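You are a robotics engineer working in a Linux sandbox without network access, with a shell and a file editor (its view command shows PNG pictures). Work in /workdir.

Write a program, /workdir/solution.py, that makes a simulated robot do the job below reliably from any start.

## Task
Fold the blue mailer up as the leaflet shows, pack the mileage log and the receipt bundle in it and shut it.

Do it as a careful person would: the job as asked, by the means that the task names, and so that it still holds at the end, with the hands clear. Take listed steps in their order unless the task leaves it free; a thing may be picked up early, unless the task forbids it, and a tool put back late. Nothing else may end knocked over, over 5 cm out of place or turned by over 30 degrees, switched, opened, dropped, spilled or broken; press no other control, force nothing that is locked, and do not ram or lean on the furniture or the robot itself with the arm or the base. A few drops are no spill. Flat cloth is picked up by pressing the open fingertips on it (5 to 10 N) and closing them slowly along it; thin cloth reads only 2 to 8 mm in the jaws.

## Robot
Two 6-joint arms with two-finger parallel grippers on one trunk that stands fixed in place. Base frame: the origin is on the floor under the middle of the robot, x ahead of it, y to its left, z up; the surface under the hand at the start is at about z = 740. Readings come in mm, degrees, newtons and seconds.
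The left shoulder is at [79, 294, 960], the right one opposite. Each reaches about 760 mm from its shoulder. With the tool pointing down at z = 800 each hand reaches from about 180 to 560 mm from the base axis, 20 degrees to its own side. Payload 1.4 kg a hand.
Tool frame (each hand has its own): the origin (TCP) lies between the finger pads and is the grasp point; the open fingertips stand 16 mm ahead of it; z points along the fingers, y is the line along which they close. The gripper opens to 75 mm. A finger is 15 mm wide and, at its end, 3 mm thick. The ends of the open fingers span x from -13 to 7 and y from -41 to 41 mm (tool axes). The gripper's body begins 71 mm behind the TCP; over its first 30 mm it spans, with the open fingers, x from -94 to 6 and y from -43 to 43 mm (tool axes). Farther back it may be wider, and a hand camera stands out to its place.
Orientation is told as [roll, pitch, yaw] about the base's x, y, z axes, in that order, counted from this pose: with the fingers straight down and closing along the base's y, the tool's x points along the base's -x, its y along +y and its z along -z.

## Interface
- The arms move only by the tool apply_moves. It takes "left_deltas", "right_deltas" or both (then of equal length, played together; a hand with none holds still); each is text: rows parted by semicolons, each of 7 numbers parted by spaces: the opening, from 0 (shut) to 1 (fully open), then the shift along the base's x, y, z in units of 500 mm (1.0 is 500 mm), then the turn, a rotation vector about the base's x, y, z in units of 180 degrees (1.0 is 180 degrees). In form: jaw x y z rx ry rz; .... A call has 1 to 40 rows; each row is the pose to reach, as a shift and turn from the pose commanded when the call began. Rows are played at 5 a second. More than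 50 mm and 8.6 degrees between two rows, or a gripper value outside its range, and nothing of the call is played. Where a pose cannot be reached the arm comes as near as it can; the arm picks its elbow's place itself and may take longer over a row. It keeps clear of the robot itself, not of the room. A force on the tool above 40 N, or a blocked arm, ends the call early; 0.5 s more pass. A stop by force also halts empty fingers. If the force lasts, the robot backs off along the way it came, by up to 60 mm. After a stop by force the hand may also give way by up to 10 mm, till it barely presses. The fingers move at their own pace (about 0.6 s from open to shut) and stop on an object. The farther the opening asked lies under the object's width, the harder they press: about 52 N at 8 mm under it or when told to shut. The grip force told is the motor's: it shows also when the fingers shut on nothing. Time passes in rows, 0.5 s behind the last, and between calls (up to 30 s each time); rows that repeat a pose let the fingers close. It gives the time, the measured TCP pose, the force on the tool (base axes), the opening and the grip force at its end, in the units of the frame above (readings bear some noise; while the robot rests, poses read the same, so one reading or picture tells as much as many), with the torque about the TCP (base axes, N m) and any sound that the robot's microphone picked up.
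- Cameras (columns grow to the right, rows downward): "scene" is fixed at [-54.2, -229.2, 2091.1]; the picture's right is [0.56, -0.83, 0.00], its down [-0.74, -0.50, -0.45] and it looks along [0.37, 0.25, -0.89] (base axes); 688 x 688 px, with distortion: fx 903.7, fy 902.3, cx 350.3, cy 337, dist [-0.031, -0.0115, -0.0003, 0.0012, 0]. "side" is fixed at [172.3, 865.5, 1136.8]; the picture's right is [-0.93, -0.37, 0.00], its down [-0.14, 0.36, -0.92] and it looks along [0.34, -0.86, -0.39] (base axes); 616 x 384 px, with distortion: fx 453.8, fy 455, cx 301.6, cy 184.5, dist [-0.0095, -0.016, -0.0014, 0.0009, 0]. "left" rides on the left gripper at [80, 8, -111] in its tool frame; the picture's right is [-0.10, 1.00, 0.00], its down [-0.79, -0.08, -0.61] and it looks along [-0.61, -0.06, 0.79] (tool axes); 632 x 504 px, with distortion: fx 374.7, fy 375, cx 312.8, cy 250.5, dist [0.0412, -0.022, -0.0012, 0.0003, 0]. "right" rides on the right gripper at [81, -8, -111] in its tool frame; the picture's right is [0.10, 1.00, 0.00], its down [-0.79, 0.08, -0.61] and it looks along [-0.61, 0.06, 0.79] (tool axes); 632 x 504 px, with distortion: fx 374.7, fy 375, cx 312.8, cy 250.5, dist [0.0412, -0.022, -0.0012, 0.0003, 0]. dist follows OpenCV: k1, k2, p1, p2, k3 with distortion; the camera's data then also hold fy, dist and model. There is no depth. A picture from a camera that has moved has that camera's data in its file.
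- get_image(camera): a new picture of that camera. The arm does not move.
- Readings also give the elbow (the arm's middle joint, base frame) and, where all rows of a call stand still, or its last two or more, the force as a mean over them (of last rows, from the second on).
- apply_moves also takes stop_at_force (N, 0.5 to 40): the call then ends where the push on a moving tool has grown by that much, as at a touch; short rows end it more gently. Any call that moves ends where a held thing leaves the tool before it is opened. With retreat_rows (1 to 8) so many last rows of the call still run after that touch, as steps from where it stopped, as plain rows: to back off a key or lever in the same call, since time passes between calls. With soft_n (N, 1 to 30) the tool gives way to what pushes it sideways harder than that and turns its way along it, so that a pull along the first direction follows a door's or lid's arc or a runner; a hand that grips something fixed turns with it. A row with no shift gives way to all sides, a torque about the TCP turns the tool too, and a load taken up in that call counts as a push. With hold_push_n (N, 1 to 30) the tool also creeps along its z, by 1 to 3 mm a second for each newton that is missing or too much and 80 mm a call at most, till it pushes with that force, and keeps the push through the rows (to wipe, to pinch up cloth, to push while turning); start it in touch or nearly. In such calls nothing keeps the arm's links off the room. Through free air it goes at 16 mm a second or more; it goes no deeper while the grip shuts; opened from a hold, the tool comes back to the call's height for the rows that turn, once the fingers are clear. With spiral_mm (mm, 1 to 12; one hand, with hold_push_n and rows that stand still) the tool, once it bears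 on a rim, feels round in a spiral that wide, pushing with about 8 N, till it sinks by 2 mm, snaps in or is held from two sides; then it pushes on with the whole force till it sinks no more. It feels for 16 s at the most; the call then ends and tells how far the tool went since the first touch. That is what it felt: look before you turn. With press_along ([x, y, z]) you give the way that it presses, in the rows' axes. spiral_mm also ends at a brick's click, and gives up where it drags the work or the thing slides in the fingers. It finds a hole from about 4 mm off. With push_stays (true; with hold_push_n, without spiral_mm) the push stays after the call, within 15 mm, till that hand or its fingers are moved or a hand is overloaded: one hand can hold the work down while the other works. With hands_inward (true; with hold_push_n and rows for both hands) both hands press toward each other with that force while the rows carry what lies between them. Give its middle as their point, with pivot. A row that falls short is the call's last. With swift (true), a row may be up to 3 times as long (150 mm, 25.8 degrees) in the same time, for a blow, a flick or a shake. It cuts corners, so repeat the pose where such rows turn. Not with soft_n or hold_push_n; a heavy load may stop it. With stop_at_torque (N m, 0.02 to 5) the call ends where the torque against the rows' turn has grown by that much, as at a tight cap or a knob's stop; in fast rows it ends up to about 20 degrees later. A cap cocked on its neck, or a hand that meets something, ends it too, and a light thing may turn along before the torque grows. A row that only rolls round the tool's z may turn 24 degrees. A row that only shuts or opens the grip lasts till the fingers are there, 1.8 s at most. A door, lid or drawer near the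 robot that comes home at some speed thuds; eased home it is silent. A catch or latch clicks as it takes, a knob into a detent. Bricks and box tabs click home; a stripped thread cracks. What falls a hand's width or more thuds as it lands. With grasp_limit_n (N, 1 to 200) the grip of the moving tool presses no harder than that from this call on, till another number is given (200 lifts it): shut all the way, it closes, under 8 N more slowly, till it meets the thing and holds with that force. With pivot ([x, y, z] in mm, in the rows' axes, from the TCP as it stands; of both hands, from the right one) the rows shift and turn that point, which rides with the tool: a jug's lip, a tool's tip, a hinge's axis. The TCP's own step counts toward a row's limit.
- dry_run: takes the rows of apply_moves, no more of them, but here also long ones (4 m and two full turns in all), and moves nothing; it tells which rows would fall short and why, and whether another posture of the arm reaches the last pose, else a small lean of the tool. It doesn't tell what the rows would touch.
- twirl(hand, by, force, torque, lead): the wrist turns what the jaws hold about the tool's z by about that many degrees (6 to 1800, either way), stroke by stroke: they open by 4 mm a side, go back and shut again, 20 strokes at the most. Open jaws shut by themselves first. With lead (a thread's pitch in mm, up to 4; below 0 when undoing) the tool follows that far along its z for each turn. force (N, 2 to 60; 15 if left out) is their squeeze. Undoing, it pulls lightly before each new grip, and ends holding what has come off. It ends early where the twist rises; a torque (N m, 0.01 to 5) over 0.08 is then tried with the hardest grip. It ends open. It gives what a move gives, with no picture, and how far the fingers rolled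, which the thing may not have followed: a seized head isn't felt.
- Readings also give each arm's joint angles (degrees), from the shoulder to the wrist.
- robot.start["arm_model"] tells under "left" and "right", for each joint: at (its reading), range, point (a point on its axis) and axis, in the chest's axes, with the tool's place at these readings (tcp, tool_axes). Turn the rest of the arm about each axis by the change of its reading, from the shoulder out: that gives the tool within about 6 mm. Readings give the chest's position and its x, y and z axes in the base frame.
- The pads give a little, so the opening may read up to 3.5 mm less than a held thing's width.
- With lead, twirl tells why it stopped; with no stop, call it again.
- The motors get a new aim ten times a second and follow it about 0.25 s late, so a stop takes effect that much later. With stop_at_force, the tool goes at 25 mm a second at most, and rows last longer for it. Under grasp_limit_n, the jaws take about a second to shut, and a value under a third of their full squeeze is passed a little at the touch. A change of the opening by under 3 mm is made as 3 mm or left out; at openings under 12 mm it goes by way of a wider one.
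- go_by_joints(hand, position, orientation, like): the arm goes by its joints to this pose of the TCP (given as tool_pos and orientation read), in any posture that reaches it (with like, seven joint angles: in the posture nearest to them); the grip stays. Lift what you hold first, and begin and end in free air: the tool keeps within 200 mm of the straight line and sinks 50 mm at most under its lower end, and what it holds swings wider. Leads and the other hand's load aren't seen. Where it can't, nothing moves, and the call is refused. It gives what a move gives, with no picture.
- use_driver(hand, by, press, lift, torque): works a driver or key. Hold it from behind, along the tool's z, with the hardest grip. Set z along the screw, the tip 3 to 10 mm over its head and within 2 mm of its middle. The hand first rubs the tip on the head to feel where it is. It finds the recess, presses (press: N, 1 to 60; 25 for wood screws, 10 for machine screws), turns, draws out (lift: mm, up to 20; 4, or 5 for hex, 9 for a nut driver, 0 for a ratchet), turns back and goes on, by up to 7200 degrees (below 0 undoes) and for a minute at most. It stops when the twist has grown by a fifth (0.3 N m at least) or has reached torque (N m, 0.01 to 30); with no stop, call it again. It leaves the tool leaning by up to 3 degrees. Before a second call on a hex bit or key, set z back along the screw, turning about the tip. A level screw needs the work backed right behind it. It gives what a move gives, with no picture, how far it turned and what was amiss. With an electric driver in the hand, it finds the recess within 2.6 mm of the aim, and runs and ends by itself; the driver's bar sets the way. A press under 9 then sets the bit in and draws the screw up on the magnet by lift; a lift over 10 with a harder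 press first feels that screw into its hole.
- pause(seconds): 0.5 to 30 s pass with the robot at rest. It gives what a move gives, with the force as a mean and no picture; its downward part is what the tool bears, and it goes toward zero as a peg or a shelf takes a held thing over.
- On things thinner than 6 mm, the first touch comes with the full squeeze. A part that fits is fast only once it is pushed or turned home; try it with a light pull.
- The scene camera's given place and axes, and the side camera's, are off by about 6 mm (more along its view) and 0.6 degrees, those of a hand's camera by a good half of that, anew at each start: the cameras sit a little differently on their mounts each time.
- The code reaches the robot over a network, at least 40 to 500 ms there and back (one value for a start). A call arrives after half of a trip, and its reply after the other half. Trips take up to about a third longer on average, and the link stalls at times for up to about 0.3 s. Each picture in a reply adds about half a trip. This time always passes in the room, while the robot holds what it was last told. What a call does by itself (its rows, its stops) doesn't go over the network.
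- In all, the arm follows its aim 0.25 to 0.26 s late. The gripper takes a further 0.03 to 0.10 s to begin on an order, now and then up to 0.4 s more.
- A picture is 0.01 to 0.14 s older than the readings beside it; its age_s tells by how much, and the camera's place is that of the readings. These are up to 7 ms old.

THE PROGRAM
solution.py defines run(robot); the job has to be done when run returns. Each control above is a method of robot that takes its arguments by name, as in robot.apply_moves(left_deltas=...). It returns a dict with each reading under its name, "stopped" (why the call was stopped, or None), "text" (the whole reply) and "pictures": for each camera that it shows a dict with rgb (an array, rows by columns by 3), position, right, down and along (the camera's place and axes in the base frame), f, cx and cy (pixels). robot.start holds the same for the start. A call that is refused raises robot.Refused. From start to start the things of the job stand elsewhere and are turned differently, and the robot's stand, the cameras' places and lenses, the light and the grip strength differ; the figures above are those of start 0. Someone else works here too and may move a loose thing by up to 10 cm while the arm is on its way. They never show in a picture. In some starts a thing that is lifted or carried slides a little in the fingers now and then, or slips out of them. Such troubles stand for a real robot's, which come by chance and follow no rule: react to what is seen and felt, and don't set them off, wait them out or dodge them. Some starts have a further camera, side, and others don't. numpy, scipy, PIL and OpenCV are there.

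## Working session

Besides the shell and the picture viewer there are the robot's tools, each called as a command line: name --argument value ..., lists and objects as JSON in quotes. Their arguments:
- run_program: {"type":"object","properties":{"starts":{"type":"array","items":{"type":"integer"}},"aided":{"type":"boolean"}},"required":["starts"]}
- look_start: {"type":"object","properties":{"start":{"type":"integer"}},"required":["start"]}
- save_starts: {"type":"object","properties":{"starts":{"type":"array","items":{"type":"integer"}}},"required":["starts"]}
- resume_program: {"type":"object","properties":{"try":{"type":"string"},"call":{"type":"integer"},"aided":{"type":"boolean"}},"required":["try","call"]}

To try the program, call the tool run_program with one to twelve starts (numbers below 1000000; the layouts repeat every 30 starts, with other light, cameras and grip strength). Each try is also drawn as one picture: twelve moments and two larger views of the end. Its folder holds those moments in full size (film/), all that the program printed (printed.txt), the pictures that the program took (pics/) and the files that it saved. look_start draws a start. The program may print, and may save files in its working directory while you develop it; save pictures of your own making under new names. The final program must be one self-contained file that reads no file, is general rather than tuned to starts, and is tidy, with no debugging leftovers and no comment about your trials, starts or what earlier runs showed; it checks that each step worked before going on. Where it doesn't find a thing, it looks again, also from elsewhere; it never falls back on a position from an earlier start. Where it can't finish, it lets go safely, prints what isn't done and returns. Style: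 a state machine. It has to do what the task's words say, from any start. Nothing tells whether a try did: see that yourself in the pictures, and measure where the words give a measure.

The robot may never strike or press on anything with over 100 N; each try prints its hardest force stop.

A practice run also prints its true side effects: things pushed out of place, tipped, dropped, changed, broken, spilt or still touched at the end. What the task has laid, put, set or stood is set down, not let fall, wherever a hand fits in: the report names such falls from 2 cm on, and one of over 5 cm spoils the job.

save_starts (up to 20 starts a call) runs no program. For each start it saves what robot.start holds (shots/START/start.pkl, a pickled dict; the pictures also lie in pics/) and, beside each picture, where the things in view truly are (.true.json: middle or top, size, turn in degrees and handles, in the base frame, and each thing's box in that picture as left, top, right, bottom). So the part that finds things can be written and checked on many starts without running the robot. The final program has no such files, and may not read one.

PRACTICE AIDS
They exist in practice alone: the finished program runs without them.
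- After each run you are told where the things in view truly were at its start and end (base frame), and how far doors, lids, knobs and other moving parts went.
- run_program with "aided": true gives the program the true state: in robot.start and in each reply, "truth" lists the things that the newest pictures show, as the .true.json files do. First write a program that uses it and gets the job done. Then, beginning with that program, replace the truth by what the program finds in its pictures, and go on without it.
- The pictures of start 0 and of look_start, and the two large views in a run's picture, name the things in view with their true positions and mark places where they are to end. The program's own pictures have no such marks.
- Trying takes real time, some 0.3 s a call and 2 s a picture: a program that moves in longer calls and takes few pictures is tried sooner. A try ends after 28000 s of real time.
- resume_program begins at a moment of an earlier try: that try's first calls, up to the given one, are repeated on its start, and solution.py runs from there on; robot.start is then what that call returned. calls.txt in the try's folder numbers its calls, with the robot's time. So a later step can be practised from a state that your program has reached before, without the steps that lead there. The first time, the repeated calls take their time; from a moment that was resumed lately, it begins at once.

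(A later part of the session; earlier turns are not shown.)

```bash
cd /workdir; cat src/c_vision.py; cat dev/dv.py dev/exp.py dev/fake.py dev/sheet.py solution.py lg
```

```text
# ---------------------------------------------------------------- pictures

class Picture:
    def __init__(self, name, data):
        self.name, self.rgb = name, np.asarray(data['rgb'])
        self.pose = frame(squared_up(np.array([data['right'], data['down'], data['along']], float).T), data['position'])
        self.focal = np.array([data['f'], data.get('fy', data['f'])], float)
        self.centre = np.array([data['cx'], data['cy']], float)
        self.dist = np.array(data.get('dist', [0] * 5), float)
        r, g, b = np.moveaxis(self.rgb.astype(np.float32), 2, 0)
        light = 2 * b + g + r
        self.blue = cv2.GaussianBlur((2 * b - g - r - 0.04 * light) / (cv2.GaussianBlur(light, (0, 0), 3) + 40),
                                     (0, 0), 0.7)
        self.hidden = np.zeros(self.blue.shape, np.uint8)
        self.joints = self.mount = self.width = None

    def project(self, points):
        """Pixels of points given in the camera's own axes."""
        z = np.maximum(points[..., 2], 1e-3)
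        x, y = points[..., 0] / z, points[..., 1] / z
        k1, k2, p1, p2, k3 = self.dist
        r2 = np.minimum(x * x + y * y, 2.0)
        g = 1 + r2 * (k1 + r2 * (k2 + r2 * k3))
        return self.centre + self.focal * np.stack([x * g + 2 * p1 * x * y + p2 * (r2 + 2 * x * x),
                                                    y * g + 2 * p2 * x * y + p1 * (r2 + 2 * y * y)], -1)

    def shows(self, pixels, margin=4):
        h, w = self.blue.shape
        inside = np.all((pixels > margin) & (pixels < [w - 1 - margin, h - 1 - margin]), -1)
        index = np.clip(pixels, 0, [w - 1, h - 1]).astype(int)
        return inside & (self.hidden[index[..., 1], index[..., 0]] == 0)

    def hide(self, hulls, grow=15):
        """Marks what lies behind convex bodies, given in the camera's axes."""
        mask = np.zeros_like(self.hidden)
        for hull in hulls:
            if hull[:, 2].min() > 5:
                cv2.fillConvexPoly(mask, cv2.convexHull(np.clip(self.project(hull), -3e3, 3e3).astype(np.int32)), 1)
        self.hidden |= cv2.dilate(mask, np.ones((grow, grow), np.uint8))


def sample(image, pixels):
    pixels = pixels.astype(np.float32)
    return cv2.remap(image, pixels[..., 0], pixels[..., 1], cv2.INTER_LINEAR, borderMode=cv2.BORDER_REPLICATE)


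def edge_response(image, pixels, normals, radius):
    """How much the image falls off across each edge at offsets from -radius to radius, and its value beyond."""
    offsets = np.arange(-radius - 2, radius + 3.0)
    line = pixels[:, None] + normals[:, None] * offsets[:, None]
    along = (normals[:, ::-1] * [-2, 2])[:, None]
    profile = (sample(image, line - along) + sample(image, line) + sample(image, line + along)) / 3
    beyond = (profile[:, 3:-1] + profile[:, 4:]) / 2
    return (profile[:, :-4] + profile[:, 1:-3]) / 2 - beyond, np.minimum(profile[:, 3:-1], profile[:, 4:])


def find_edges(image, pixels, normals, radii):
    """Offset of the best step from blue to not blue along each normal, and whether there is one."""
    radius = int(radii.max()) + 1
    step, beyond = edge_response(image, pixels, normals, radius)
    far = np.arange(-radius, radius + 1) / radii[:, None]
    score = np.where((np.abs(far) <= 1) & (beyond < 0.16), np.minimum(step, 0.3) * (1 - 0.5 * far ** 2), 0)
    score[:, 1:-1] *= (step[:, 1:-1] >= step[:, :-2]) & (step[:, 1:-1] >= step[:, 2:])
    best, rows = score[:, 1:-1].argmax(1) + 1, np.arange(len(pixels))
    a, b, c = step[rows, best - 1], step[rows, best], step[rows, best + 1]
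    return best - radius + np.clip(0.5 * (a - c) / np.minimum(a - 2 * b + c, -1e-6), -1, 1), score[rows, best] > 0.05


def hand_hulls(width):
    """The fingers, their carriage, the motor and the camera as convex bodies in the tool's frame."""
    finger = [(6, 0, 16), (6, 2, 16), (-5, 0, 16), (-5, 2, 16), (6, 0, -58), (6, 24, -58), (-70, 0, -45), (-70, 18, -45),
              (-94, 0, -60), (-94, 24, -60)]

    def block(xs, ys, zs):
        return np.array([(x, y, z) for x in xs for y in ys for z in zs], float)

    half = max(43, width / 2 + 24)
    return [(np.array(finger, float) + [0, width / 2, 0]) * [1, s, 1] for s in (1, -1)] + [
        block((6, -94), (-half, half), (-58, -82)), block((-12, -76), (-32, 32), (-82, -200)),
        block((-12, 96), (-18, 18), (-98, -130))]


def find_fingertips(picture, camera):
    """Pairs of a fingertip (tool's frame) and its pixel, found by the finger's outline."""
    light = cv2.GaussianBlur(np.log(picture.rgb[..., 1:].astype(np.float32).sum(2) + 40), (0, 0), 0.8)
    found, back = [], inv(camera)
    shifts = np.stack(np.meshgrid(np.arange(-18, 18.1, 0.5), np.arange(-18, 18.1, 0.5)), -1).reshape(-1, 2)
    for s in (1, -1):
        corners = np.array([(5.5, 6.8, -7), (5.5, 1.7, 16), (5.5, 0, 16), (-4.5, 0, 16), (-19, 0, 1)])
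        corners = (corners + [0, picture.width / 2, 0]) * [1, s, 1]
        outline = picture.project(put(back, corners))
        score = 0
        for a, b, n in zip(outline, outline[1:], (8, 3, 4, 4)):
            normal = unit((b - a)[::-1] * [-s, s])
            at = shifts[:, None] + a + (b - a) * ((np.arange(n) + 0.5) / n)[:, None]
            score = score + np.clip(sample(light, at + 1.2 * normal) - sample(light, at - 1.2 * normal), -0.1, 0.6).sum(1)
        if score.max() > 3.5:
            found.append((corners[2], outline[2] + shifts[score.argmax()]))
    return found


def find_blank(picture, camera, xs, ys, yaws):
    """Best place (x, y, yaw) of the flat blank's outline on the blue in a picture, and how well it fits."""
    step, pad = 4.0, 64
    grid = np.stack(np.meshgrid(np.arange(xs[0] - pad * step, xs[1] + pad * step + 1, step),
                                np.arange(ys[0] - pad * step, ys[1] + pad * step + 1, step), indexing='ij'), -1)
    seen = put(inv(camera), np.dstack([grid, np.full(grid.shape[:2], TABLE + CARD)]))
    pixels = picture.project(seen)
    r, g, b = np.moveaxis(sample(cv2.GaussianBlur(picture.rgb, (0, 0), 1), pixels).astype(np.float32), 2, 0)
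    known = picture.shows(pixels) & (seen[..., 2] > 20)
    blue = known & (sample(picture.blue, pixels) > 0.14) & (b > 50)
    green = known & ~blue & (g > r + 0.08 * g) & (g > 0.93 * b) & (g > 30)
    local = np.stack(np.meshgrid(*[np.arange(-pad, pad + 1) * step] * 2, indexing='ij'), -1)
    best = (-np.inf, None)
    for yaw in yaws:
        inside = (panel_at(local @ rot(EZ * yaw)[:2, :2]) != 255).astype(np.uint8)
        rim = cv2.dilate(inside, np.ones((9, 9), np.uint8)) - inside
        score = cv2.matchTemplate(blue.astype(np.float32) - green, inside.astype(np.float32) - rim, cv2.TM_CCORR)
        i, j = np.unravel_index(score.argmax(), score.shape)
        if score[i, j] / inside.sum() > best[0]:
            best = (score[i, j] / inside.sum(), flat(xs[0] + i * step, ys[0] + j * step, yaw))
    return best[1], best[0]


# ---------------------------------------------------------------- what the robot believes

Edges = namedtuple('Edges', 'panel world pixels normals gradient')


class Belief:
    """A Kalman filter over the arms' and cameras' errors, the mailer's place and its fold angles."""

    OFFSETS = {'left': slice(0, 6), 'right': slice(15, 21)}
    FOOT = {'left': slice(6, 9), 'right': slice(21, 24)}
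    MOUNT = {'left': slice(9, 15), 'right': slice(24, 30), 'scene': slice(30, 36)}
    PLACE, FOLDS = slice(36, 42), slice(42, 42 + len(CREASES))

    def __init__(self, arms):
        self.arms = arms
        per_arm = [2.2] * 6 + [3] * 3 + [3, 3, 8] + [0.3] * 3
        spread = np.array(per_arm * 2 + [6, 6, 18, 0.5, 0.5, 0.5] + [1] * 6 + [0.1] * len(CREASES))
        self.x, self.cov = np.zeros(len(spread)), np.diag(spread ** 2.0)
        self.anchor, self.root, self.last_joints = np.eye(4), 'base', {}

    def root_pose(self):
        change = self.x[self.PLACE]
        return frame(rot(change[3:]) @ self.anchor[:3, :3], self.anchor[:3, 3] + change[:3])

    def mailer(self):
        return self.root_pose() @ inv(unfolded(self.angles())[self.root])

    def put_root(self, pose, spread=None):
        self.anchor, self.x[self.PLACE] = pose, 0
        if spread is not None:
            self.cov[self.PLACE], self.cov[:, self.PLACE] = 0, 0
            self.loosen(self.PLACE, spread)

    def hang_from(self, name):
        """From now on the other panels' places follow from this one's."""
        self.put_root(self.mailer() @ unfolded(self.angles())[name])
        self.root = name

    def lay_mailer(self, shift, turn, pose=None):
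        """The mailer lies on the table, about where it was believed to be."""
        pose, self.root = self.mailer() if pose is None else pose, 'base'
        self.put_root(flat(*pose[:2, 3], heading(pose[:3, 0])), [shift, shift, 0.05, 0.05, 0.05, turn])

    def angles(self):
        return dict(zip(CREASES, self.x[self.FOLDS]))

    def angle(self, name):
        return self.x[self.FOLDS][CREASES.index(name)]

    def spread(self, name):
        return math.sqrt(np.diag(self.cov)[self.FOLDS][CREASES.index(name)])

    def expect(self, name, angle, spread):
        i = self.FOLDS.start + CREASES.index(name)
        self.x[i], self.cov[i], self.cov[:, i] = angle, 0, 0
        self.cov[i, i] = spread ** 2

    def loosen(self, part, spread):
        self.cov[part, part] += np.diag(np.square(spread))

    def tool(self, hand, joints):
        return frame(p=self.x[self.FOOT[hand]]) @ self.arms[hand].forward(joints + self.x[self.OFFSETS[hand]])

    def joints_for(self, hand, pose, near):
        offsets = self.x[self.OFFSETS[hand]]
        q, error = self.arms[hand].solve(frame(p=-self.x[self.FOOT[hand]]) @ pose, near + offsets)
        return q - offsets, error

    def mount_error(self, name):
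        error = self.x[self.MOUNT[name]]
        return frame(rot(error[3:]), error[:3])

    def camera(self, picture):
        if picture.name in HANDS:
            return self.tool(picture.name, picture.joints) @ picture.mount @ self.mount_error(picture.name)
        return picture.pose @ self.mount_error(picture.name)

    def update(self, J, residual, noise):
        gain = self.cov @ J.T @ inv(J @ self.cov @ J.T + np.eye(len(J)) * noise ** 2)
        self.x = self.x + gain @ residual
        self.cov = self.cov - gain @ J @ self.cov

    def see_fingertips(self, picture):
        part = self.MOUNT[picture.name]
        for tip, pixel in find_fingertips(picture, picture.mount @ self.mount_error(picture.name)):
            def shown(error):
                return picture.project(put(inv(picture.mount @ frame(rot(error[3:]), error[:3])), tip))
            J, error = np.zeros((2, len(self.x))), self.x[part]
            J[:, part] = np.array([(shown(error + 0.01 * e) - shown(error)) / 0.01 for e in np.eye(6)]).T
            miss = pixel - shown(error)
            if miss @ inv(J @ self.cov @ J.T + np.eye(2)) @ miss < 16:
                self.update(J, miss, 1.0)

    def edges(self, picture, camera, mailer, angles):
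        """The cut edges that should show as the end of a blue face."""
        poses = {name: mailer @ pose for name, pose in unfolded(angles).items()}
        stack, eye = np.array([poses[name] for name in NAMES])[EDGE_PANEL], camera[:3, 3]
        middle = np.einsum('nij,nj->ni', stack[:, :3, :3], EDGE_PLACE) + stack[:, :3, 3]
        out = np.einsum('nij,nj->ni', stack[:, :3, :3], EDGE_OUT)
        sight = unit(eye - middle)
        facing = np.sum(stack[:, :3, 2] * sight, 1)
        face = stack[:, :3, 2] * np.sign(facing)[:, None]
        world, back = middle + face * CARD / 2, inv(camera)
        local = put(back, world)
        pixels = picture.project(local)
        motion = np.stack([picture.project(local + 0.1 * back[:3, k]) - pixels for k in range(3)], -1) / 0.1
        along = np.einsum('nij,nj->ni', motion, np.cross(face, out))
        normals = unit(along[:, ::-1] * [-1, 1] + 1e-9)
        gradient = np.einsum('ni,nij->nj', normals, motion)
        sign = np.sign(np.sum(gradient * out, 1))[:, None]
        normals, gradient = normals * sign, gradient * sign
        cut_shows = -CARD * np.sum(gradient * face, 1) > 2
        clear = first_hit(poses, eye, middle - 1.5 * out)[1] == EDGE_PANEL
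        share, _ = first_hit(poses, eye, world + 4 * unit(gradient))
        ok = clear & (np.isinf(share) | cut_shows & (share > 1.02)) & (np.abs(facing) > 0.15)
        ok &= (local[:, 2] > 30) & picture.shows(pixels)
        return Edges(EDGE_PANEL[ok], world[ok], pixels[ok], normals[ok], gradient[ok]), poses

    def edge_jacobian(self, picture, camera, edges, poses):
        """How far each edge moves along its normal, in pixels, with each part of the state."""
        J = np.zeros((len(edges.panel), len(self.x)))

        def turning(points, axes):
            return np.radians(np.einsum('nk,njk->nj', edges.gradient, np.cross(axes, edges.world[:, None] - points)))

        J[:, self.MOUNT[picture.name]] = -np.c_[edges.gradient @ camera[:3, :3], turning(camera[:3, 3], camera[:3, :3].T)]
        if picture.name in HANDS:
            _, points, axes = self.arms[picture.name].chain(picture.joints + self.x[self.OFFSETS[picture.name]])
            J[:, self.OFFSETS[picture.name]] = -turning(points, axes)
            J[:, self.FOOT[picture.name]] = -edges.gradient
        J[:, self.PLACE] = np.c_[edges.gradient, turning(poses[self.root][:3, 3], np.eye(3))]
        hinges = np.array([put(poses[name], PANELS[name].hinge) for name in CREASES])
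        axes = np.array([poses[name][:3, :3] @ np.cross(PANELS[name].out, EZ) for name in CREASES])
        J[:, self.FOLDS] = turning(hinges, axes) * (CARRIED[edges.panel] - CARRIED[NAMES.index(self.root)])
        return J

    def see_mailer(self, picture, reach=30, prior=None):
        """Fits the mailer's edges to a picture. Returns per panel how many edge points were due and were met."""
        if picture.name in HANDS:
            moved = np.abs(picture.joints - self.last_joints.get(picture.name, picture.joints))
            self.loosen(self.OFFSETS[picture.name], 0.04 + 0.15 * np.tanh(moved / 15))
            self.last_joints[picture.name] = picture.joints
        prior, weight, cov = (self.x if prior is None else prior), inv(self.cov), self.cov
        for limit in reach * np.array([1, 0.8, 0.6, 0.45, 0.3, 0.2, 0.15, 0.1, 0.1]):
            camera = self.camera(picture)
            edges, poses = self.edges(picture, camera, self.mailer(), self.angles())
            if len(edges.panel) < 10:
                self.x = prior
                return np.zeros(len(NAMES)), np.zeros(len(NAMES))
            J = self.edge_jacobian(picture, camera, edges, poses)
            radii = np.clip(2.5 * np.sqrt(np.sum(J @ self.cov * J, 1)), 4, max(limit, 4))
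            offsets, found = find_edges(picture.blue, edges.pixels, edges.normals, radii)
            found &= picture.shows(edges.pixels + offsets[:, None] * edges.normals)
            step, scale = np.zeros(len(prior)), np.maximum(1, radii / 5)
            for _ in range(4):
                w = found / (1 + ((offsets - J @ step) / scale) ** 2) / (1.5 * scale) ** 2
                cov = inv(weight + J.T @ (J * w[:, None]))
                step = cov @ (J.T @ (w * offsets) + weight @ (prior - self.x))
            self.x = self.x + step
        self.cov = (cov + cov.T) / 2
        self.put_root(self.root_pose())
        met = found & (np.abs(offsets - J @ step) < 2)
        return np.bincount(edges.panel, minlength=len(NAMES)), np.bincount(edges.panel[met], minlength=len(NAMES))

from core import *
import pickle,os,time,glob
np.set_printoptions(precision=1,suppress=True,linewidth=200)
FAKE=False
def short(n): return ''.join(w[0] for w in n.split())
class Spy:
    """logs truth and odd texts"""
    def __init__(s,robot): s.calls=0; s.robot=robot; s.Refused=robot.Refused; s.start=robot.start; s.truth={}; s.fresh=[]; s.take(robot.start,True)
    def take(s,r,quiet=False):
        if r.get('truth'):
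            s.fresh=[t['name'].replace('blue mailer ','') for t in r['truth']]; s.truth.update(zip(s.fresh,r['truth']))
        if 'left_tool_pos' in r:
            s.r=r; extra=[l[:150] for l in r['text'].split('\n') if l and not l.startswith(('t:','left_','right_','chest','left joints','right joints'))]
            if extra and not quiet: print('   >>',r['t'],extra)
        return r
    def __getattr__(s,n):
        f=getattr(s.robot,n)
        def call(**k):
            s.calls+=1; return s.take(f(**k))
        return call
    def angles(s):
        m=s.truth.get('blue mailer')
        if not m: return ''
        return f"box {m['centre']} {m['yaw']+90:.0f} tilt {m['tilt']} "+' '.join(f"{short(n)}={s.truth[n]['now']:.0f}" for n in CREASES if n in s.fresh and abs(s.truth[n]['now'])>.9)
class Dev(Job):
    def __init__(s,robot):
        s.n=0; s.spy=Spy(robot); super().__init__(s.spy)
    def dump(s,data,cam,tag,**more):
        s.n+=1
        pickle.dump(dict(data,cam=cam,tag=tag,read={k:v for k,v in s.reading.items() if k not in('pictures','truth','text')},truth=dict(s.spy.truth),fresh=s.spy.fresh,x=s.belief.x.copy(),cov=s.belief.cov.copy(),anchor=s.belief.anchor.copy(),root=s.belief.root,**more),open(f'snap_{s.n:03d}_{cam}.pkl','wb'))
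    def picture(s,camera,tag=''):
        pic=super().picture(camera)
        s.dump(dict(rgb=pic.rgb,position=pic.pose[:3,3],right=pic.pose[:3,0],down=pic.pose[:3,1],along=pic.pose[:3,2],f=pic.focal[0],fy=pic.focal[1],cx=pic.centre[0],cy=pic.centre[1],dist=pic.dist),camera,tag,hidden=np.packbits(pic.hidden),joints=pic.joints,mount=pic.mount,width=pic.width,own=True); return pic
    def look(s,camera,*a,**k):
        d,m=super().look(camera,*a,**k); B=s.belief.mailer()
        print(f"  look {s.n} {camera} {m.sum():.0f}/{d.sum():.0f} at {put(B,[0,0,1.5])} {heading(B[:3,0]):.0f} tilt {np.degrees(np.arccos(min(1,B[2,2]))):.0f}",' '.join(f'{short(n)}={a:.0f}' for n,a in s.belief.angles().items() if abs(a)>2),'| TRUE',s.spy.angles()); return d,m
    def snap(s,tag,*cams):
        for c in cams or('side',): s.dump(s.spy.get_image(camera=c)['pictures'][c],c,tag)
        print(f"[{tag}] t={s.reading['t']:.0f}",s.spy.angles())
    def peek(s,cam='side'): s.spy.get_image(camera=cam)
    def say(s,tag,*hands,at=TIP):
        o=''; B=s.belief.mailer()
        for h in hands: o+=f" | {h[0].upper()} tip {put(inv(B)@s.tool(h),at)} F {B[:3,:3].T@np.array(s.reading.get(h+'_mean force',s.reading[h+'_ft_force']))} w {s.width(h)}"
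        print(f' {tag}',s.spy.angles(),o)
    def trust(s):
        for n in CREASES:
            if n in s.spy.truth: s.belief.expect(n,s.spy.truth[n]['now'],1)
    def save(s,tag):
        d={k:v for k,v in s.__dict__.items() if k not in('robot','spy')}; d['reading']={k:v for k,v in s.reading.items() if k!='pictures'}
        pickle.dump((d,s.spy.calls,s.spy.truth),open(f'state_{tag}.pkl','wb')); print('CP',tag,'call',s.spy.calls,'t',s.reading['t'])
    @classmethod
    def load(cls,robot,run,tag):
        s=cls.__new__(cls); s.robot=s.spy=Spy(robot)
        d,s.spy.calls,s.spy.truth=pickle.load(open(glob.glob(f'/workdir/runs/{run}*/state_{tag}.pkl')[0],'rb')); s.__dict__.update(d); s.belief.__dict__.setdefault('root','base'); return s
from dv import *
def run(robot):
    g=Dev.load(robot,'044','ears'); b=g.belief; g.trust(); h='left'
    g.move(left=[drawn_back(g.goal[h],50)]); g.carry_with('right','front wall'); g.set_down(flat(355,110,5),0); g.look('scene')
    g.move(right=[g.goal['right']._replace(loads=(),width=14)],hold=3)
    g.move(right=[g.at([-WALL_X,-68,20],lean(33,-90,-90))],step=8,hold=1); g.grip('right',0); g.move(right=[pressing(g.goal['right'],-10*EZ)],hold=1)
    g.look('scene'); g.carry_with('right','front wall'); B=b.mailer()
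    g.carry(frame(p=20*EZ)@B@folded('front wall',80),frame(p=70*EZ)@B@folded('front wall',62),hold=1); b.expect('front wall',62,6); b.expect('back wall',64,6); g.look('scene'); g.snap('tilt')
    R=lean(66,90,180); W=lambda p:Way(B@frame(R,np.array(p)-R@TIP),0)
    g.go(h,W([-6,235,50])); g.move(left=[W([-6,200,36]),W([-6,172,34])]); g.snap('under')
    g.carry(frame(p=20*EZ)@B@folded('front wall',78)); g.set_down(B,0); g.look('scene'); g.snap('flat'); g.save('under')
    def st(o,c):
        b.expect('left outer wall',o,1); b.expect('left wall top',c/2,1); b.expect('left inner wall',c/2,1); g.snap(f'{o} {c}'); print('   miss',g.miss(h),'w',g.width(h),g.reading['left_gripper_force'])
    g.move(left=[g.roll_way(h,30,0,0),g.roll_way(h,45,10,0),g.roll_way(h,60,25,20)],step=8); st(60,25)
    for A in([(70,45)],[(82,55),(90,70)],[(90,90)],[(90,105),(90,120)],[(90,135),(90,150)],[(90,165)]):
        g.move(left=[g.roll_way(h,*a) for a in A],step=6,turn=4,hold=1); st(*A[-1])
        if A[-1][1]==90: g.save('curl')
    g.move(left=[g.roll_way(h,90,180,0)],hold=5,grip=25); st(90,180)
    g.move(left=[g.goal[h]._replace(width=35,loads=())],hold=3,grip=200); g.snap('open')
    g.move(left=[drawn_back(g.goal[h],70)]); g.snap('off','side','left')
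    g.move(right=[g.goal['right']._replace(width=30,loads=())],hold=3); g.snap('free'); g.save('rolled')
"""kinematic dry run of exp.run: python3 fake.py [start]"""
import dv,os,sys,core,numpy as np,pickle,time
from core import *
import clear
N=int(sys.argv[1]) if len(sys.argv)>1 else 27
class Fake:
    class Refused(Exception): pass
    start=pickle.load(open(f'/workdir/shots/{N}/start.pkl','rb'))
import json
TR={t['name']:t for f in __import__('glob').glob(f'/workdir/shots/{N}/pics/*.true.json') for t in json.load(open(f))['things']}
def play(s,rows,grip):
    for h,part in rows.items():
        prev=s.told[h]
        for pose,w,q in part:
            d=apart(prev,pose); prev=pose
            if d[0]>49 or d[1]>8.5: print('BIG ROW',d)
            if clear.margin(h,q)<2: print('LIMIT',h,q.round())
            if hand_gap(pose,w,TRUNK)<20: print('TRUNK',h,pose[:3,3])
        s.told[h],s.told_width[h],s.told_joints[h]=part[-1]
    if s.holder: s.belief.put_root(s.tool(s.holder)@s.held)
    s.reading['t']+=len(part)*.2+.8
def rep(s,tag,*a,**k):
    B=inv(s.belief.mailer()); o=f'{tag} t={s.reading["t"]:.0f}'
    for h in HANDS:
        w=s.goal[h]
        if norm((B@w.pose)[:3,3])<260: o+=f"  {h[0].upper()} {put(B@w.pose,TIP)} q{s.told_joints[h].round().astype(int)}"+clear.show('',B@w.pose,w.width,s.belief.angles(),5)
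    print(o,'gap %.0f'%clear.handgap(s.told['left'],s.told_width['left'],s.told['right'],s.told_width['right']))
D=dv.Dev; D.play=play; D.snap=D.say=rep; D.peek=D.save=D.trust=lambda *a,**k:None; D.picture=lambda *a,**k:None
D.look=lambda *a,**k:(np.ones(len(NAMES))*20,np.ones(len(NAMES))*20)
D.tool=lambda s,h:s.goal[h].pose if hasattr(s,'goal') else s.read_pose(h); D.joints=lambda s,h:s.told_joints[h] if hasattr(s,'told_joints') else Rig.joints(s,h)
D.width=lambda s,h:max(2.,s.told_width[h]) if hasattr(s,'told_width') else 75
D.tip_on_mailer=lambda s,h:put(inv(s.belief.mailer())@s.tool(h),TIP)-[0,0,3*(abs(put(inv(s.belief.mailer())@s.tool(h),TIP)[1])>74)]
Belief.see_mailer=lambda *a,**k:(np.ones(len(NAMES)),np.ones(len(NAMES))); Belief.see_fingertips=lambda *a:None; Belief.camera=lambda *a:None
m=TR['blue mailer']; core.find_blank=lambda *a:(flat(*m['centre'][:2],m['yaw']+90),1)
dv.FAKE=True
import exp; exp.FAKE=True; t=time.time(); exp.run(Fake()); print('cpu',round(time.time()-t,1))
import sys,glob,pickle,cv2,numpy as np,os
def sheet(run,cams=None,sel=None,cols=3,w=632,out='/workdir/pics/v.png',crop=True):
    sys.path.insert(0,'/workdir/dev'); from lib import camT,proj,ap,inv
    ims=[]
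    for f in sorted(glob.glob(run+'/snap_*.pkl')):
        n=int(os.path.basename(f).split('_')[1]); 
        if sel and not(sel[0]<=n<=sel[1]): continue
        p=pickle.load(open(f,'rb'))
        if cams and p['cam'] not in cams: continue
        im=np.ascontiguousarray(p['rgb'][...,::-1]); h=int(w*.8)
        if p['cam'] in('left','right'): im=cv2.resize(im[::-1,::-1],(w,h),interpolation=cv2.INTER_AREA)
        else:
            c=np.array(p['truth']['blue mailer']['centre'])+[0,0,40] if 'blue mailer' in p['truth'] else np.array([320,130,780.])
            Pc=ap(inv(camT(p)),c); u=proj(p,Pc); half=230*p['f']/Pc[2]; k=w/2/half
            im=cv2.warpAffine(im,np.array([[k,0,w/2-k*u[0]],[0,k,h/2-k*u[1]]]),(w,h),flags=cv2.INTER_CUBIC)
        im=np.ascontiguousarray(im)
        im=(255*(im/255.)**.8).astype(np.uint8)
        cv2.putText(im,f"{n} {p['cam']} {p['tag']}",(4,18),0,.55,(0,0,0),3);cv2.putText(im,f"{n} {p['cam']} {p['tag']}",(4,18),0,.55,(0,255,255),1)
        ims.append(im)
    while len(ims)%cols: ims.append(ims[0]*0)
    cv2.imwrite(out,np.vstack([np.hstack(ims[i:i+cols]) for i in range(0,len(ims),cols)]))
if __name__=='__main__':
    import argparse; a=argparse.ArgumentParser(); a.add_argument('-r',default=None); a.add_argument('-c',default=''); a.add_argument('-s',type=int,nargs=2); a.add_argument('-n',type=int,default=3); a.add_argument('-w',type=int,default=500)
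    a=a.parse_args(); run=sorted(glob.glob('/workdir/runs/'+(a.r or '')+'*'))[-1]; print(run)
    sheet(run,a.c.split(',') if a.c else None,a.s,a.n,a.w)
import sys; sys.path.insert(0,'/workdir/dev')
import exp
def run(robot):
    import io, contextlib, traceback
    with open('log.txt','w') as f, contextlib.redirect_stdout(f):
        try: exp.run(robot)
        except Exception: print(traceback.format_exc()[-700:])
#!/bin/bash
d=$(ls -d /workdir/runs/* | tail -1); echo $d; cat $d/log.txt
```

View /workdir/start0/pics/000_scene.png

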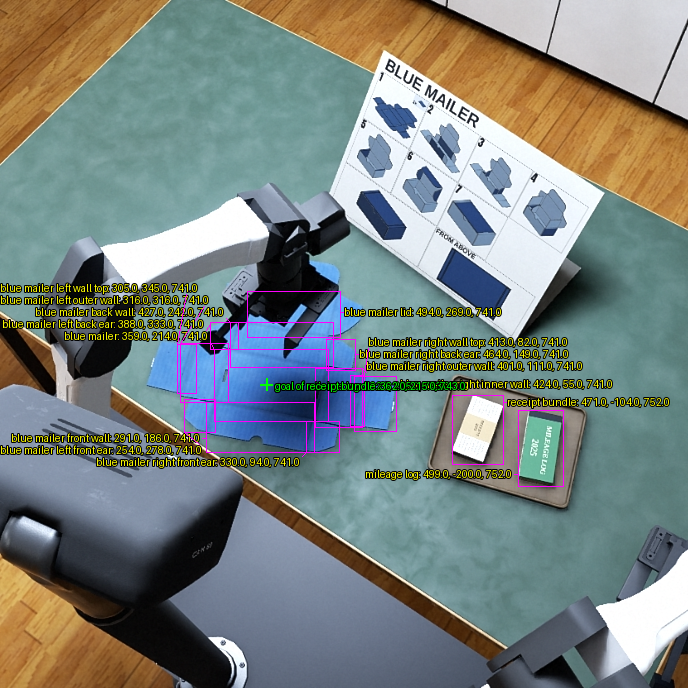

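```bash
cd /workdir; ./lg; python3 dev/sheet.py -c side -n 4 -w 400; cat runs/044_start27/log.txt; cat dev/clear.py
```

```text
/workdir/runs/046_start27
  look 45 scene 242/247 at [356.5 115.4 741.5] 5 tilt 0 fw=91 bw=63 lfe=76 lbe=72 rbe=-6 | TRUE box [362.0, 114.0, 742.0] 5 tilt 0 fw=89 bw=63 lfe=76 rbe=-6 row=1
  look 46 scene 92/254 at [356.4 115.3 741.5] 6 tilt 0 fw=91 bw=63 lfe=76 lbe=72 rbe=-6 | TRUE box [363.0, 94.0, 741.0] 5 tilt 0 fw=90 bw=64 l=-1 lfe=76 rbe=-6
  look 47 scene 91/289 at [353.4 112.5 799.6] 5 tilt 6 fw=58 bw=57 lfe=76 lbe=72 rbe=-6 | TRUE box [358.0, 91.0, 791.0] 5 tilt 14 fw=48 bw=64 lfe=76 lbe=72 low=1 rbe=-6
[tilt] t=244 box [358.0, 91.0, 791.0] 5 tilt 14 fw=48 bw=64 lfe=76 lbe=72 low=1 rbe=-6
[under] t=250 box [358.0, 91.0, 790.0] 5 tilt 15 fw=48 bw=64 lfe=76 lbe=72 low=1 rbe=-6
  look 50 scene 230/241 at [353.7  98.1 741.5] 7 tilt 0 fw=92 bw=64 lfe=76 lbe=72 rbe=-6 | TRUE box [360.0, 94.0, 742.0] 6 tilt 0 fw=89 bw=64 lfe=76 lbe=72 low=12 lwt=6 liw=6 rbe=-6
[flat] t=254 box [360.0, 94.0, 742.0] 6 tilt 0 fw=89 bw=64 lfe=76 lbe=72 low=12 lwt=6 liw=6 rbe=-6
CP under call 139 t 254.3
[60 25] t=258 box [360.0, 94.0, 741.0] 6 tilt 0 fw=89 bw=64 lfe=77 lbe=72 low=22 lwt=69 liw=11 rbe=-6
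   miss [-0.8 -1.1 -0.2] w 20.0 0.3
[70 45] t=260 box [360.0, 94.0, 741.0] 6 tilt 0 fw=89 bw=64 lfe=76 lbe=72 low=15 lwt=110 liw=10 rbe=-6
   miss [-0.  -1.7 -1.1] w 52.1 0.1
[90 70] t=263 box [360.0, 94.0, 741.0] 6 tilt 0 fw=89 bw=64 lfe=89 lbe=91 low=25 lwt=121 liw=3 rbe=-6
   miss [ -0.7 -11.4  -3. ] w 49.1 0.0
[90 90] t=264 box [360.0, 94.0, 741.0] 6 tilt 0 fw=89 bw=64 lfe=82 lbe=87 low=22 lwt=122 liw=3 rbe=-6
   miss [ -0.4 -11.8  -1.5] w 46.4 1.0
CP curl call 147 t 264.5
[90 120] t=267 box [360.0, 94.0, 741.0] 6 tilt 0 fw=89 bw=65 lfe=89 lbe=88 low=15 lwt=132 liw=7 rbe=-6
   miss [ 2.4 -4.6  1.2] w 37.8 1.0
[90 150] t=268 box [360.0, 94.0, 741.0] 6 tilt 0 fw=89 bw=65 lfe=94 lbe=90 low=8 lwt=144 liw=7 rbe=-6
   miss [ 2.4 -2.7  0.7] w 27.0 0.8
[90 165] t=270 box [360.0, 94.0, 741.0] 6 tilt 0 fw=89 bw=65 lfe=95 lbe=91 low=6 lwt=148 liw=8 rbe=-6
   miss [ 1.6 -0.8 -1.5] w 19.2 0.3
[90 180] t=272 box [360.0, 94.0, 742.0] 6 tilt 0 fw=89 bw=65 lfe=93 lbe=89 lwt=152 liw=8 rbe=-6
   miss [ 1.1  0.4 -3.4] w 2.4 27.0
[open] t=274 box [360.0, 94.0, 741.0] 6 tilt 0 fw=89 bw=65 lfe=91 lbe=87 low=2 lwt=148 liw=6 rbe=-6
[off] t=276 box [360.0, 94.0, 741.0] 6 tilt 0 fw=89 bw=65 lfe=76 lbe=72 low=9 lwt=87 liw=1 rbe=-6
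[free] t=278 box [363.0, 93.0, 741.0] 6 tilt 0 fw=69 lfe=76 lbe=72 low=9 lwt=87 liw=1 rbe=-6
CP rolled call 162 t 278.1
/workdir/runs/046_start27
  look 23 scene 283/285 at [420.3  27.6 972. ] 41 tilt 46 bw=76 lbe=-8 rbe=-8 | TRUE box [425.0, 27.0, 973.0] 19 tilt 46 bw=75 lbe=-8 rbe=-8
[135] t=169 box [429.0, -30.0, 1025.0] 42 tilt 98 fw=134 bw=39 lfe=-1 lbe=-8 rbe=-8
  look 25 scene 209/252 at [ 442.9   20.6 1008. ] 19 tilt 43 fw=59 bw=69 lbe=-8 rbe=-8 | TRUE box [449.0, 18.0, 1007.0] 34 tilt 43 fw=59 bw=70 lfe=-1 low=1 rbe=-8
CP front call 79 t 175.9
  look 26 scene 219/237 at [345.4 166.  741.5] 0 tilt 0 fw=91 bw=69 lbe=-7 rbe=-8 | TRUE box [351.0, 165.0, 742.0] 0 tilt 0 fw=90 bw=70 l=-1 lfe=-1 lbe=-5 rbe=-6
[down] t=188 box [351.0, 165.0, 742.0] 0 tilt 0 fw=90 bw=70 l=-1 lfe=-1 lbe=-5 rbe=-6
  box [351.0, 165.0, 742.0] 0 tilt 0 fw=90 bw=70 l=-1 lfe=-1 lbe=-5 rbe=-6  | R tip [-45.8 -45.7  20.5] F [-0.4  0.3 11.6] w 2.2
CP down call 85 t 188.2
  look 28 left 130/132 at [345.2 166.5 741.5] 0 tilt 0 fw=91 bw=70 lbe=-6 rbe=-8 | TRUE box [351.0, 165.0, 742.0] 0 tilt 0 fw=90 bw=70 lbe=-5 rbe=-6
 pre box [351.0, 165.0, 742.0] 0 tilt 0 fw=90 bw=70 lbe=-5 rbe=-6  | L tip [ 82.2 146.1  46.1] F [-1.6  0.   0.8] w 0.0
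[by] t=194 box [351.0, 165.0, 742.0] 0 tilt 0 fw=90 bw=70 lfe=-1 lbe=-5 rbe=-6
[45] t=196 box [351.0, 165.0, 745.0] 0 tilt 4 fw=93 bw=82 lfe=-1 lbe=32 rbe=-6
miss [-1.3 -0.   2.9] [-1.9 -3.6 -4.8]
[90] t=199 box [351.0, 165.0, 742.0] 0 tilt 0 fw=90 bw=78 lfe=-1 lbe=94 rbe=-6
miss [ 2.9  1.7 -1.1] [-2.  -3.5 -4.8]
[130] t=201 box [351.0, 165.0, 741.0] 0 tilt 0 fw=90 bw=63 l=-1 lfe=-1 lbe=133
miss [-3.7  1.5 -2.2] [-2.  -3.5 -4.8]
[insist] t=203 box [351.0, 165.0, 741.0] 0 tilt 0 fw=90 bw=63 l=-1 lfe=-1 lbe=129
miss [ 0.6 -0.1  0.2] [-2.  -3.6 -4.8]
[off] t=205 box [351.0, 165.0, 742.0] 0 tilt 0 fw=90 bw=63 lfe=-1 lbe=72 rbe=-6
  look 35 left 104/189 at [344.8 166.4 741.5] 0 tilt 0 fw=90 bw=70 lbe=68 rbe=-8 | TRUE box [351.0, 165.0, 741.0] 0 tilt 0 fw=90 bw=63 lfe=-1 lbe=72 rbe=-6
  look 36 left 128/150 at [344.9 166.5 741.5] 0 tilt 0 fw=90 bw=70 lbe=67 rbe=-8 | TRUE box [351.0, 165.0, 742.0] 0 tilt 0 fw=90 bw=63 lfe=-1 lbe=72 rbe=-6
 pre box [351.0, 165.0, 742.0] 0 tilt 0 fw=90 bw=63 lfe=-1 lbe=72 rbe=-6  | L tip [-72.3 147.2  55.5] F [0.6 0.4 0.5] w 0.0
[by] t=215 box [351.0, 165.0, 742.0] 0 tilt 0 fw=90 bw=63 lfe=-1 lbe=72 rbe=-6
[45] t=218 box [351.0, 165.0, 742.0] 0 tilt 0 fw=90 bw=63 lfe=37 lbe=72 rbe=-6
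miss [ 4.5  1.2 -1.6] [-1.8 -3.6 -4.8]
[90] t=220 box [351.0, 165.0, 742.0] 0 tilt 0 fw=89 bw=63 lfe=96 lbe=72 rbe=-6
miss [ 2.5  3.8 -0.6] [-1.8 -3.6 -4.8]
[130] t=222 box [351.0, 165.0, 742.0] 0 tilt 0 fw=89 bw=63 lfe=147 lbe=72 rbe=-6
miss [ 9.4  2.5 -1.7] [-1.8 -3.6 -4.8]
[insist] t=225 box [351.0, 165.0, 742.0] 0 tilt 0 fw=89 bw=63 lfe=130 lbe=72 rbe=-6
miss [0.2 1.7 0.7] [-1.8 -3.6 -4.8]
[off] t=228 box [351.0, 165.0, 741.0] 0 tilt 0 fw=89 bw=63 lfe=76 lbe=72 rbe=-6
  look 43 left 64/87 at [344.8 166.5 741.5] 0 tilt 0 fw=90 bw=69 lfe=68 lbe=67 rbe=-8 | TRUE box [351.0, 165.0, 741.0] 0 tilt 0 fw=89 bw=63 lfe=76 lbe=72 rbe=-6
  look 44 scene 94/196 at [344.9 166.5 741.5] 0 tilt 0 fw=90 bw=70 lfe=68 lbe=67 rbe=-8 | TRUE box [351.0, 165.0, 741.0] 0 tilt 0 fw=89 bw=63 lfe=76 lbe=72 rbe=-6
CP ears call 119 t 227.8
from core import *
from scipy.spatial import ConvexHull
import pickle,functools
np.set_printoptions(precision=1,suppress=True,linewidth=200)
def short(n): return ''.join(w[0] for w in n.split())
def card_samples(step=5):
    g=np.stack(np.meshgrid(np.arange(-102,242,step),np.arange(-200,201,step)),-1).reshape(-1,2).astype(float)
    k=panel_at(g); P=np.c_[g[k!=255],np.full((k!=255).sum(),1.5)]
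    return np.r_[k[k!=255],EDGE_PANEL],np.vstack([P,EDGE_PLACE])
CK,CP=card_samples()
def card(angles):
    po=unfolded(angles); S=np.array([po[n] for n in NAMES])[CK]
    return np.einsum('nij,nj->ni',S[:,:3,:3],CP)+S[:,:3,3]
@functools.cache
def planes(w): return [np.unique(ConvexHull(h).equations.round(4),axis=0) for h in hand_hulls(w)]
def gaps(pose,w,angles):
    P=put(inv(pose),card(angles)); D=np.array([(P@e[:,:3].T+e[:,3]).max(1) for e in planes(round(w))])-1.5
    out={n:(D[:,CK==k].min(),'ffbmc'[D[:,CK==k].min(1).argmin()]) for k,n in enumerate(NAMES)}

    return out
def show(tag,pose,w,angles,lim=12):
    g=gaps(pose,w,angles); return f"{tag}: "+' '.join(f"{short(n)}={d:.0f}{c}" for n,(d,c) in g.items() if d<lim)
S=pickle.load(open('/workdir/shots/27/start.pkl','rb')); chest=np.array(S['chest position']).round()
ARMS={h:Arm(S['arm_model'][h],chest) for h in HANDS}
def ik(h,pose,q=None):
    a=ARMS[h]
    if q is None: q=a.solve(aim([300,SIDE[h]*200,900],-EZ,x=-EX),a.at)[0]
    q,e=a.solve(pose,q); return q,e
def box(x,y,yaw): return frame(rot(EZ*yaw),[x,y,TABLE])
def draw(items,angles,size=330):
    """items: list of (pose,w)"""
    tiles=[]
    for R in (np.array([[0,-1,0],[-1,0,0]]),np.array([[1,0,0],[0,0,-1]]),np.array([[0,-1,0],[0,0,-1]])):
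        im=np.full((size,size,3),255,np.uint8); k=size/460; o=np.array([size/2,size*.6 if R[1,0] else size*.85])
        f=lambda P:(P@R.T*k+o).astype(np.int32)
        po=unfolded(angles)
        for n in NAMES: cv2.polylines(im,[f(put(po[n],np.c_[PANELS[n].outline,0*PANELS[n].outline[:,0]+1.5]))],True,(200,80,0),1,cv2.LINE_AA)
        for (pose,w),c in zip(items,((0,0,200),(0,130,0),(0,0,0))):
            for h in hand_hulls(w): cv2.polylines(im,[cv2.convexHull(f(put(pose,h)))],True,c,1,cv2.LINE_AA)
        tiles.append(im)
    return np.hstack(tiles)
def lean(tilt,az,cam):
    """tool leaning by tilt toward azimuth az (0 = +X, 90 = +Y), camera toward azimuth cam"""
    return rot(tilt*np.array([-sin(az),cos(az),0]))@aim([0,0,0],-EZ,x=[cos(cam),sin(cam),0])[:3,:3]
def at(p,R,a=TIP): return frame(R,np.array(p,float)-R@a)

def hull_points(w,step=12):
    out=[]
    for h in hand_hulls(w):
        c=ConvexHull(h)
        for t in c.simplices:
            for i,j in((0,1),(1,2),(2,0)):
                a,b=h[t[i]],h[t[j]]; n=max(1,int(norm(b-a)/step)); out+=[a+(b-a)*k/n for k in range(n+1)]
    return np.unique(np.round(out),axis=0)
hull_points=functools.cache(hull_points)
def handgap(A,wa,B,wb):
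    g=1e9
    for (P,w),(Q,v) in(((A,wa),(B,wb)),((B,wb),(A,wa))):
        X=put(inv(Q)@P,hull_points(round(w))); g=min(g,min((X@e[:,:3].T+e[:,3]).max(1).min() for e in planes(round(v))))
    return g
def beamgap(P):
    d=np.c_[P[:,0]-160,np.abs(P[:,2]-820)-30]; return np.where((d>0).all(1),norm(d,axis=1),d.max(1)).min()
def margin(h,q): l=ARMS[h].limits; return np.minimum(q-l[:,0],l[:,1]-q).min()
def ikbest(h,pose):
    a=ARMS[h]; best=None
    for cam in(180,100,260):
        q0=a.solve(aim([300,SIDE[h]*200,900],-EZ,x=[cos(cam),sin(cam),0]),a.at)[0]; q,e=a.solve(pose,q0)
        if best is None or e<best[1]-.01: best=(q,e)
        if e<.1: break
    return best
def report(tag,B,angles,lim=15,**hands):
    """hands: name=(pose in the box frame, width)"""
    o=f'{tag}'
    for h,(P,w) in hands.items():
        q,e=ikbest(h,B@P); bg=beamgap(put(B@P,hull_points(round(w))))
        o+=f" |{h[0].upper()} q{q.round().astype(int)}"+(f' ERR{e:.0f}' if e>.5 else '')+(f' beam{bg:.0f}' if bg<30 else '')+show('',P,w,angles,lim).replace('T=','t=')
    if len(hands)==2: o+=f" |gap {handgap(*hands['left'],*hands['right']):.0f}"
    C=put(B,card(angles)); print(o+f" |card x{C[:,0].min():.0f}..{C[:,0].max():.0f} z{C[:,2].min():.0f}")
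```

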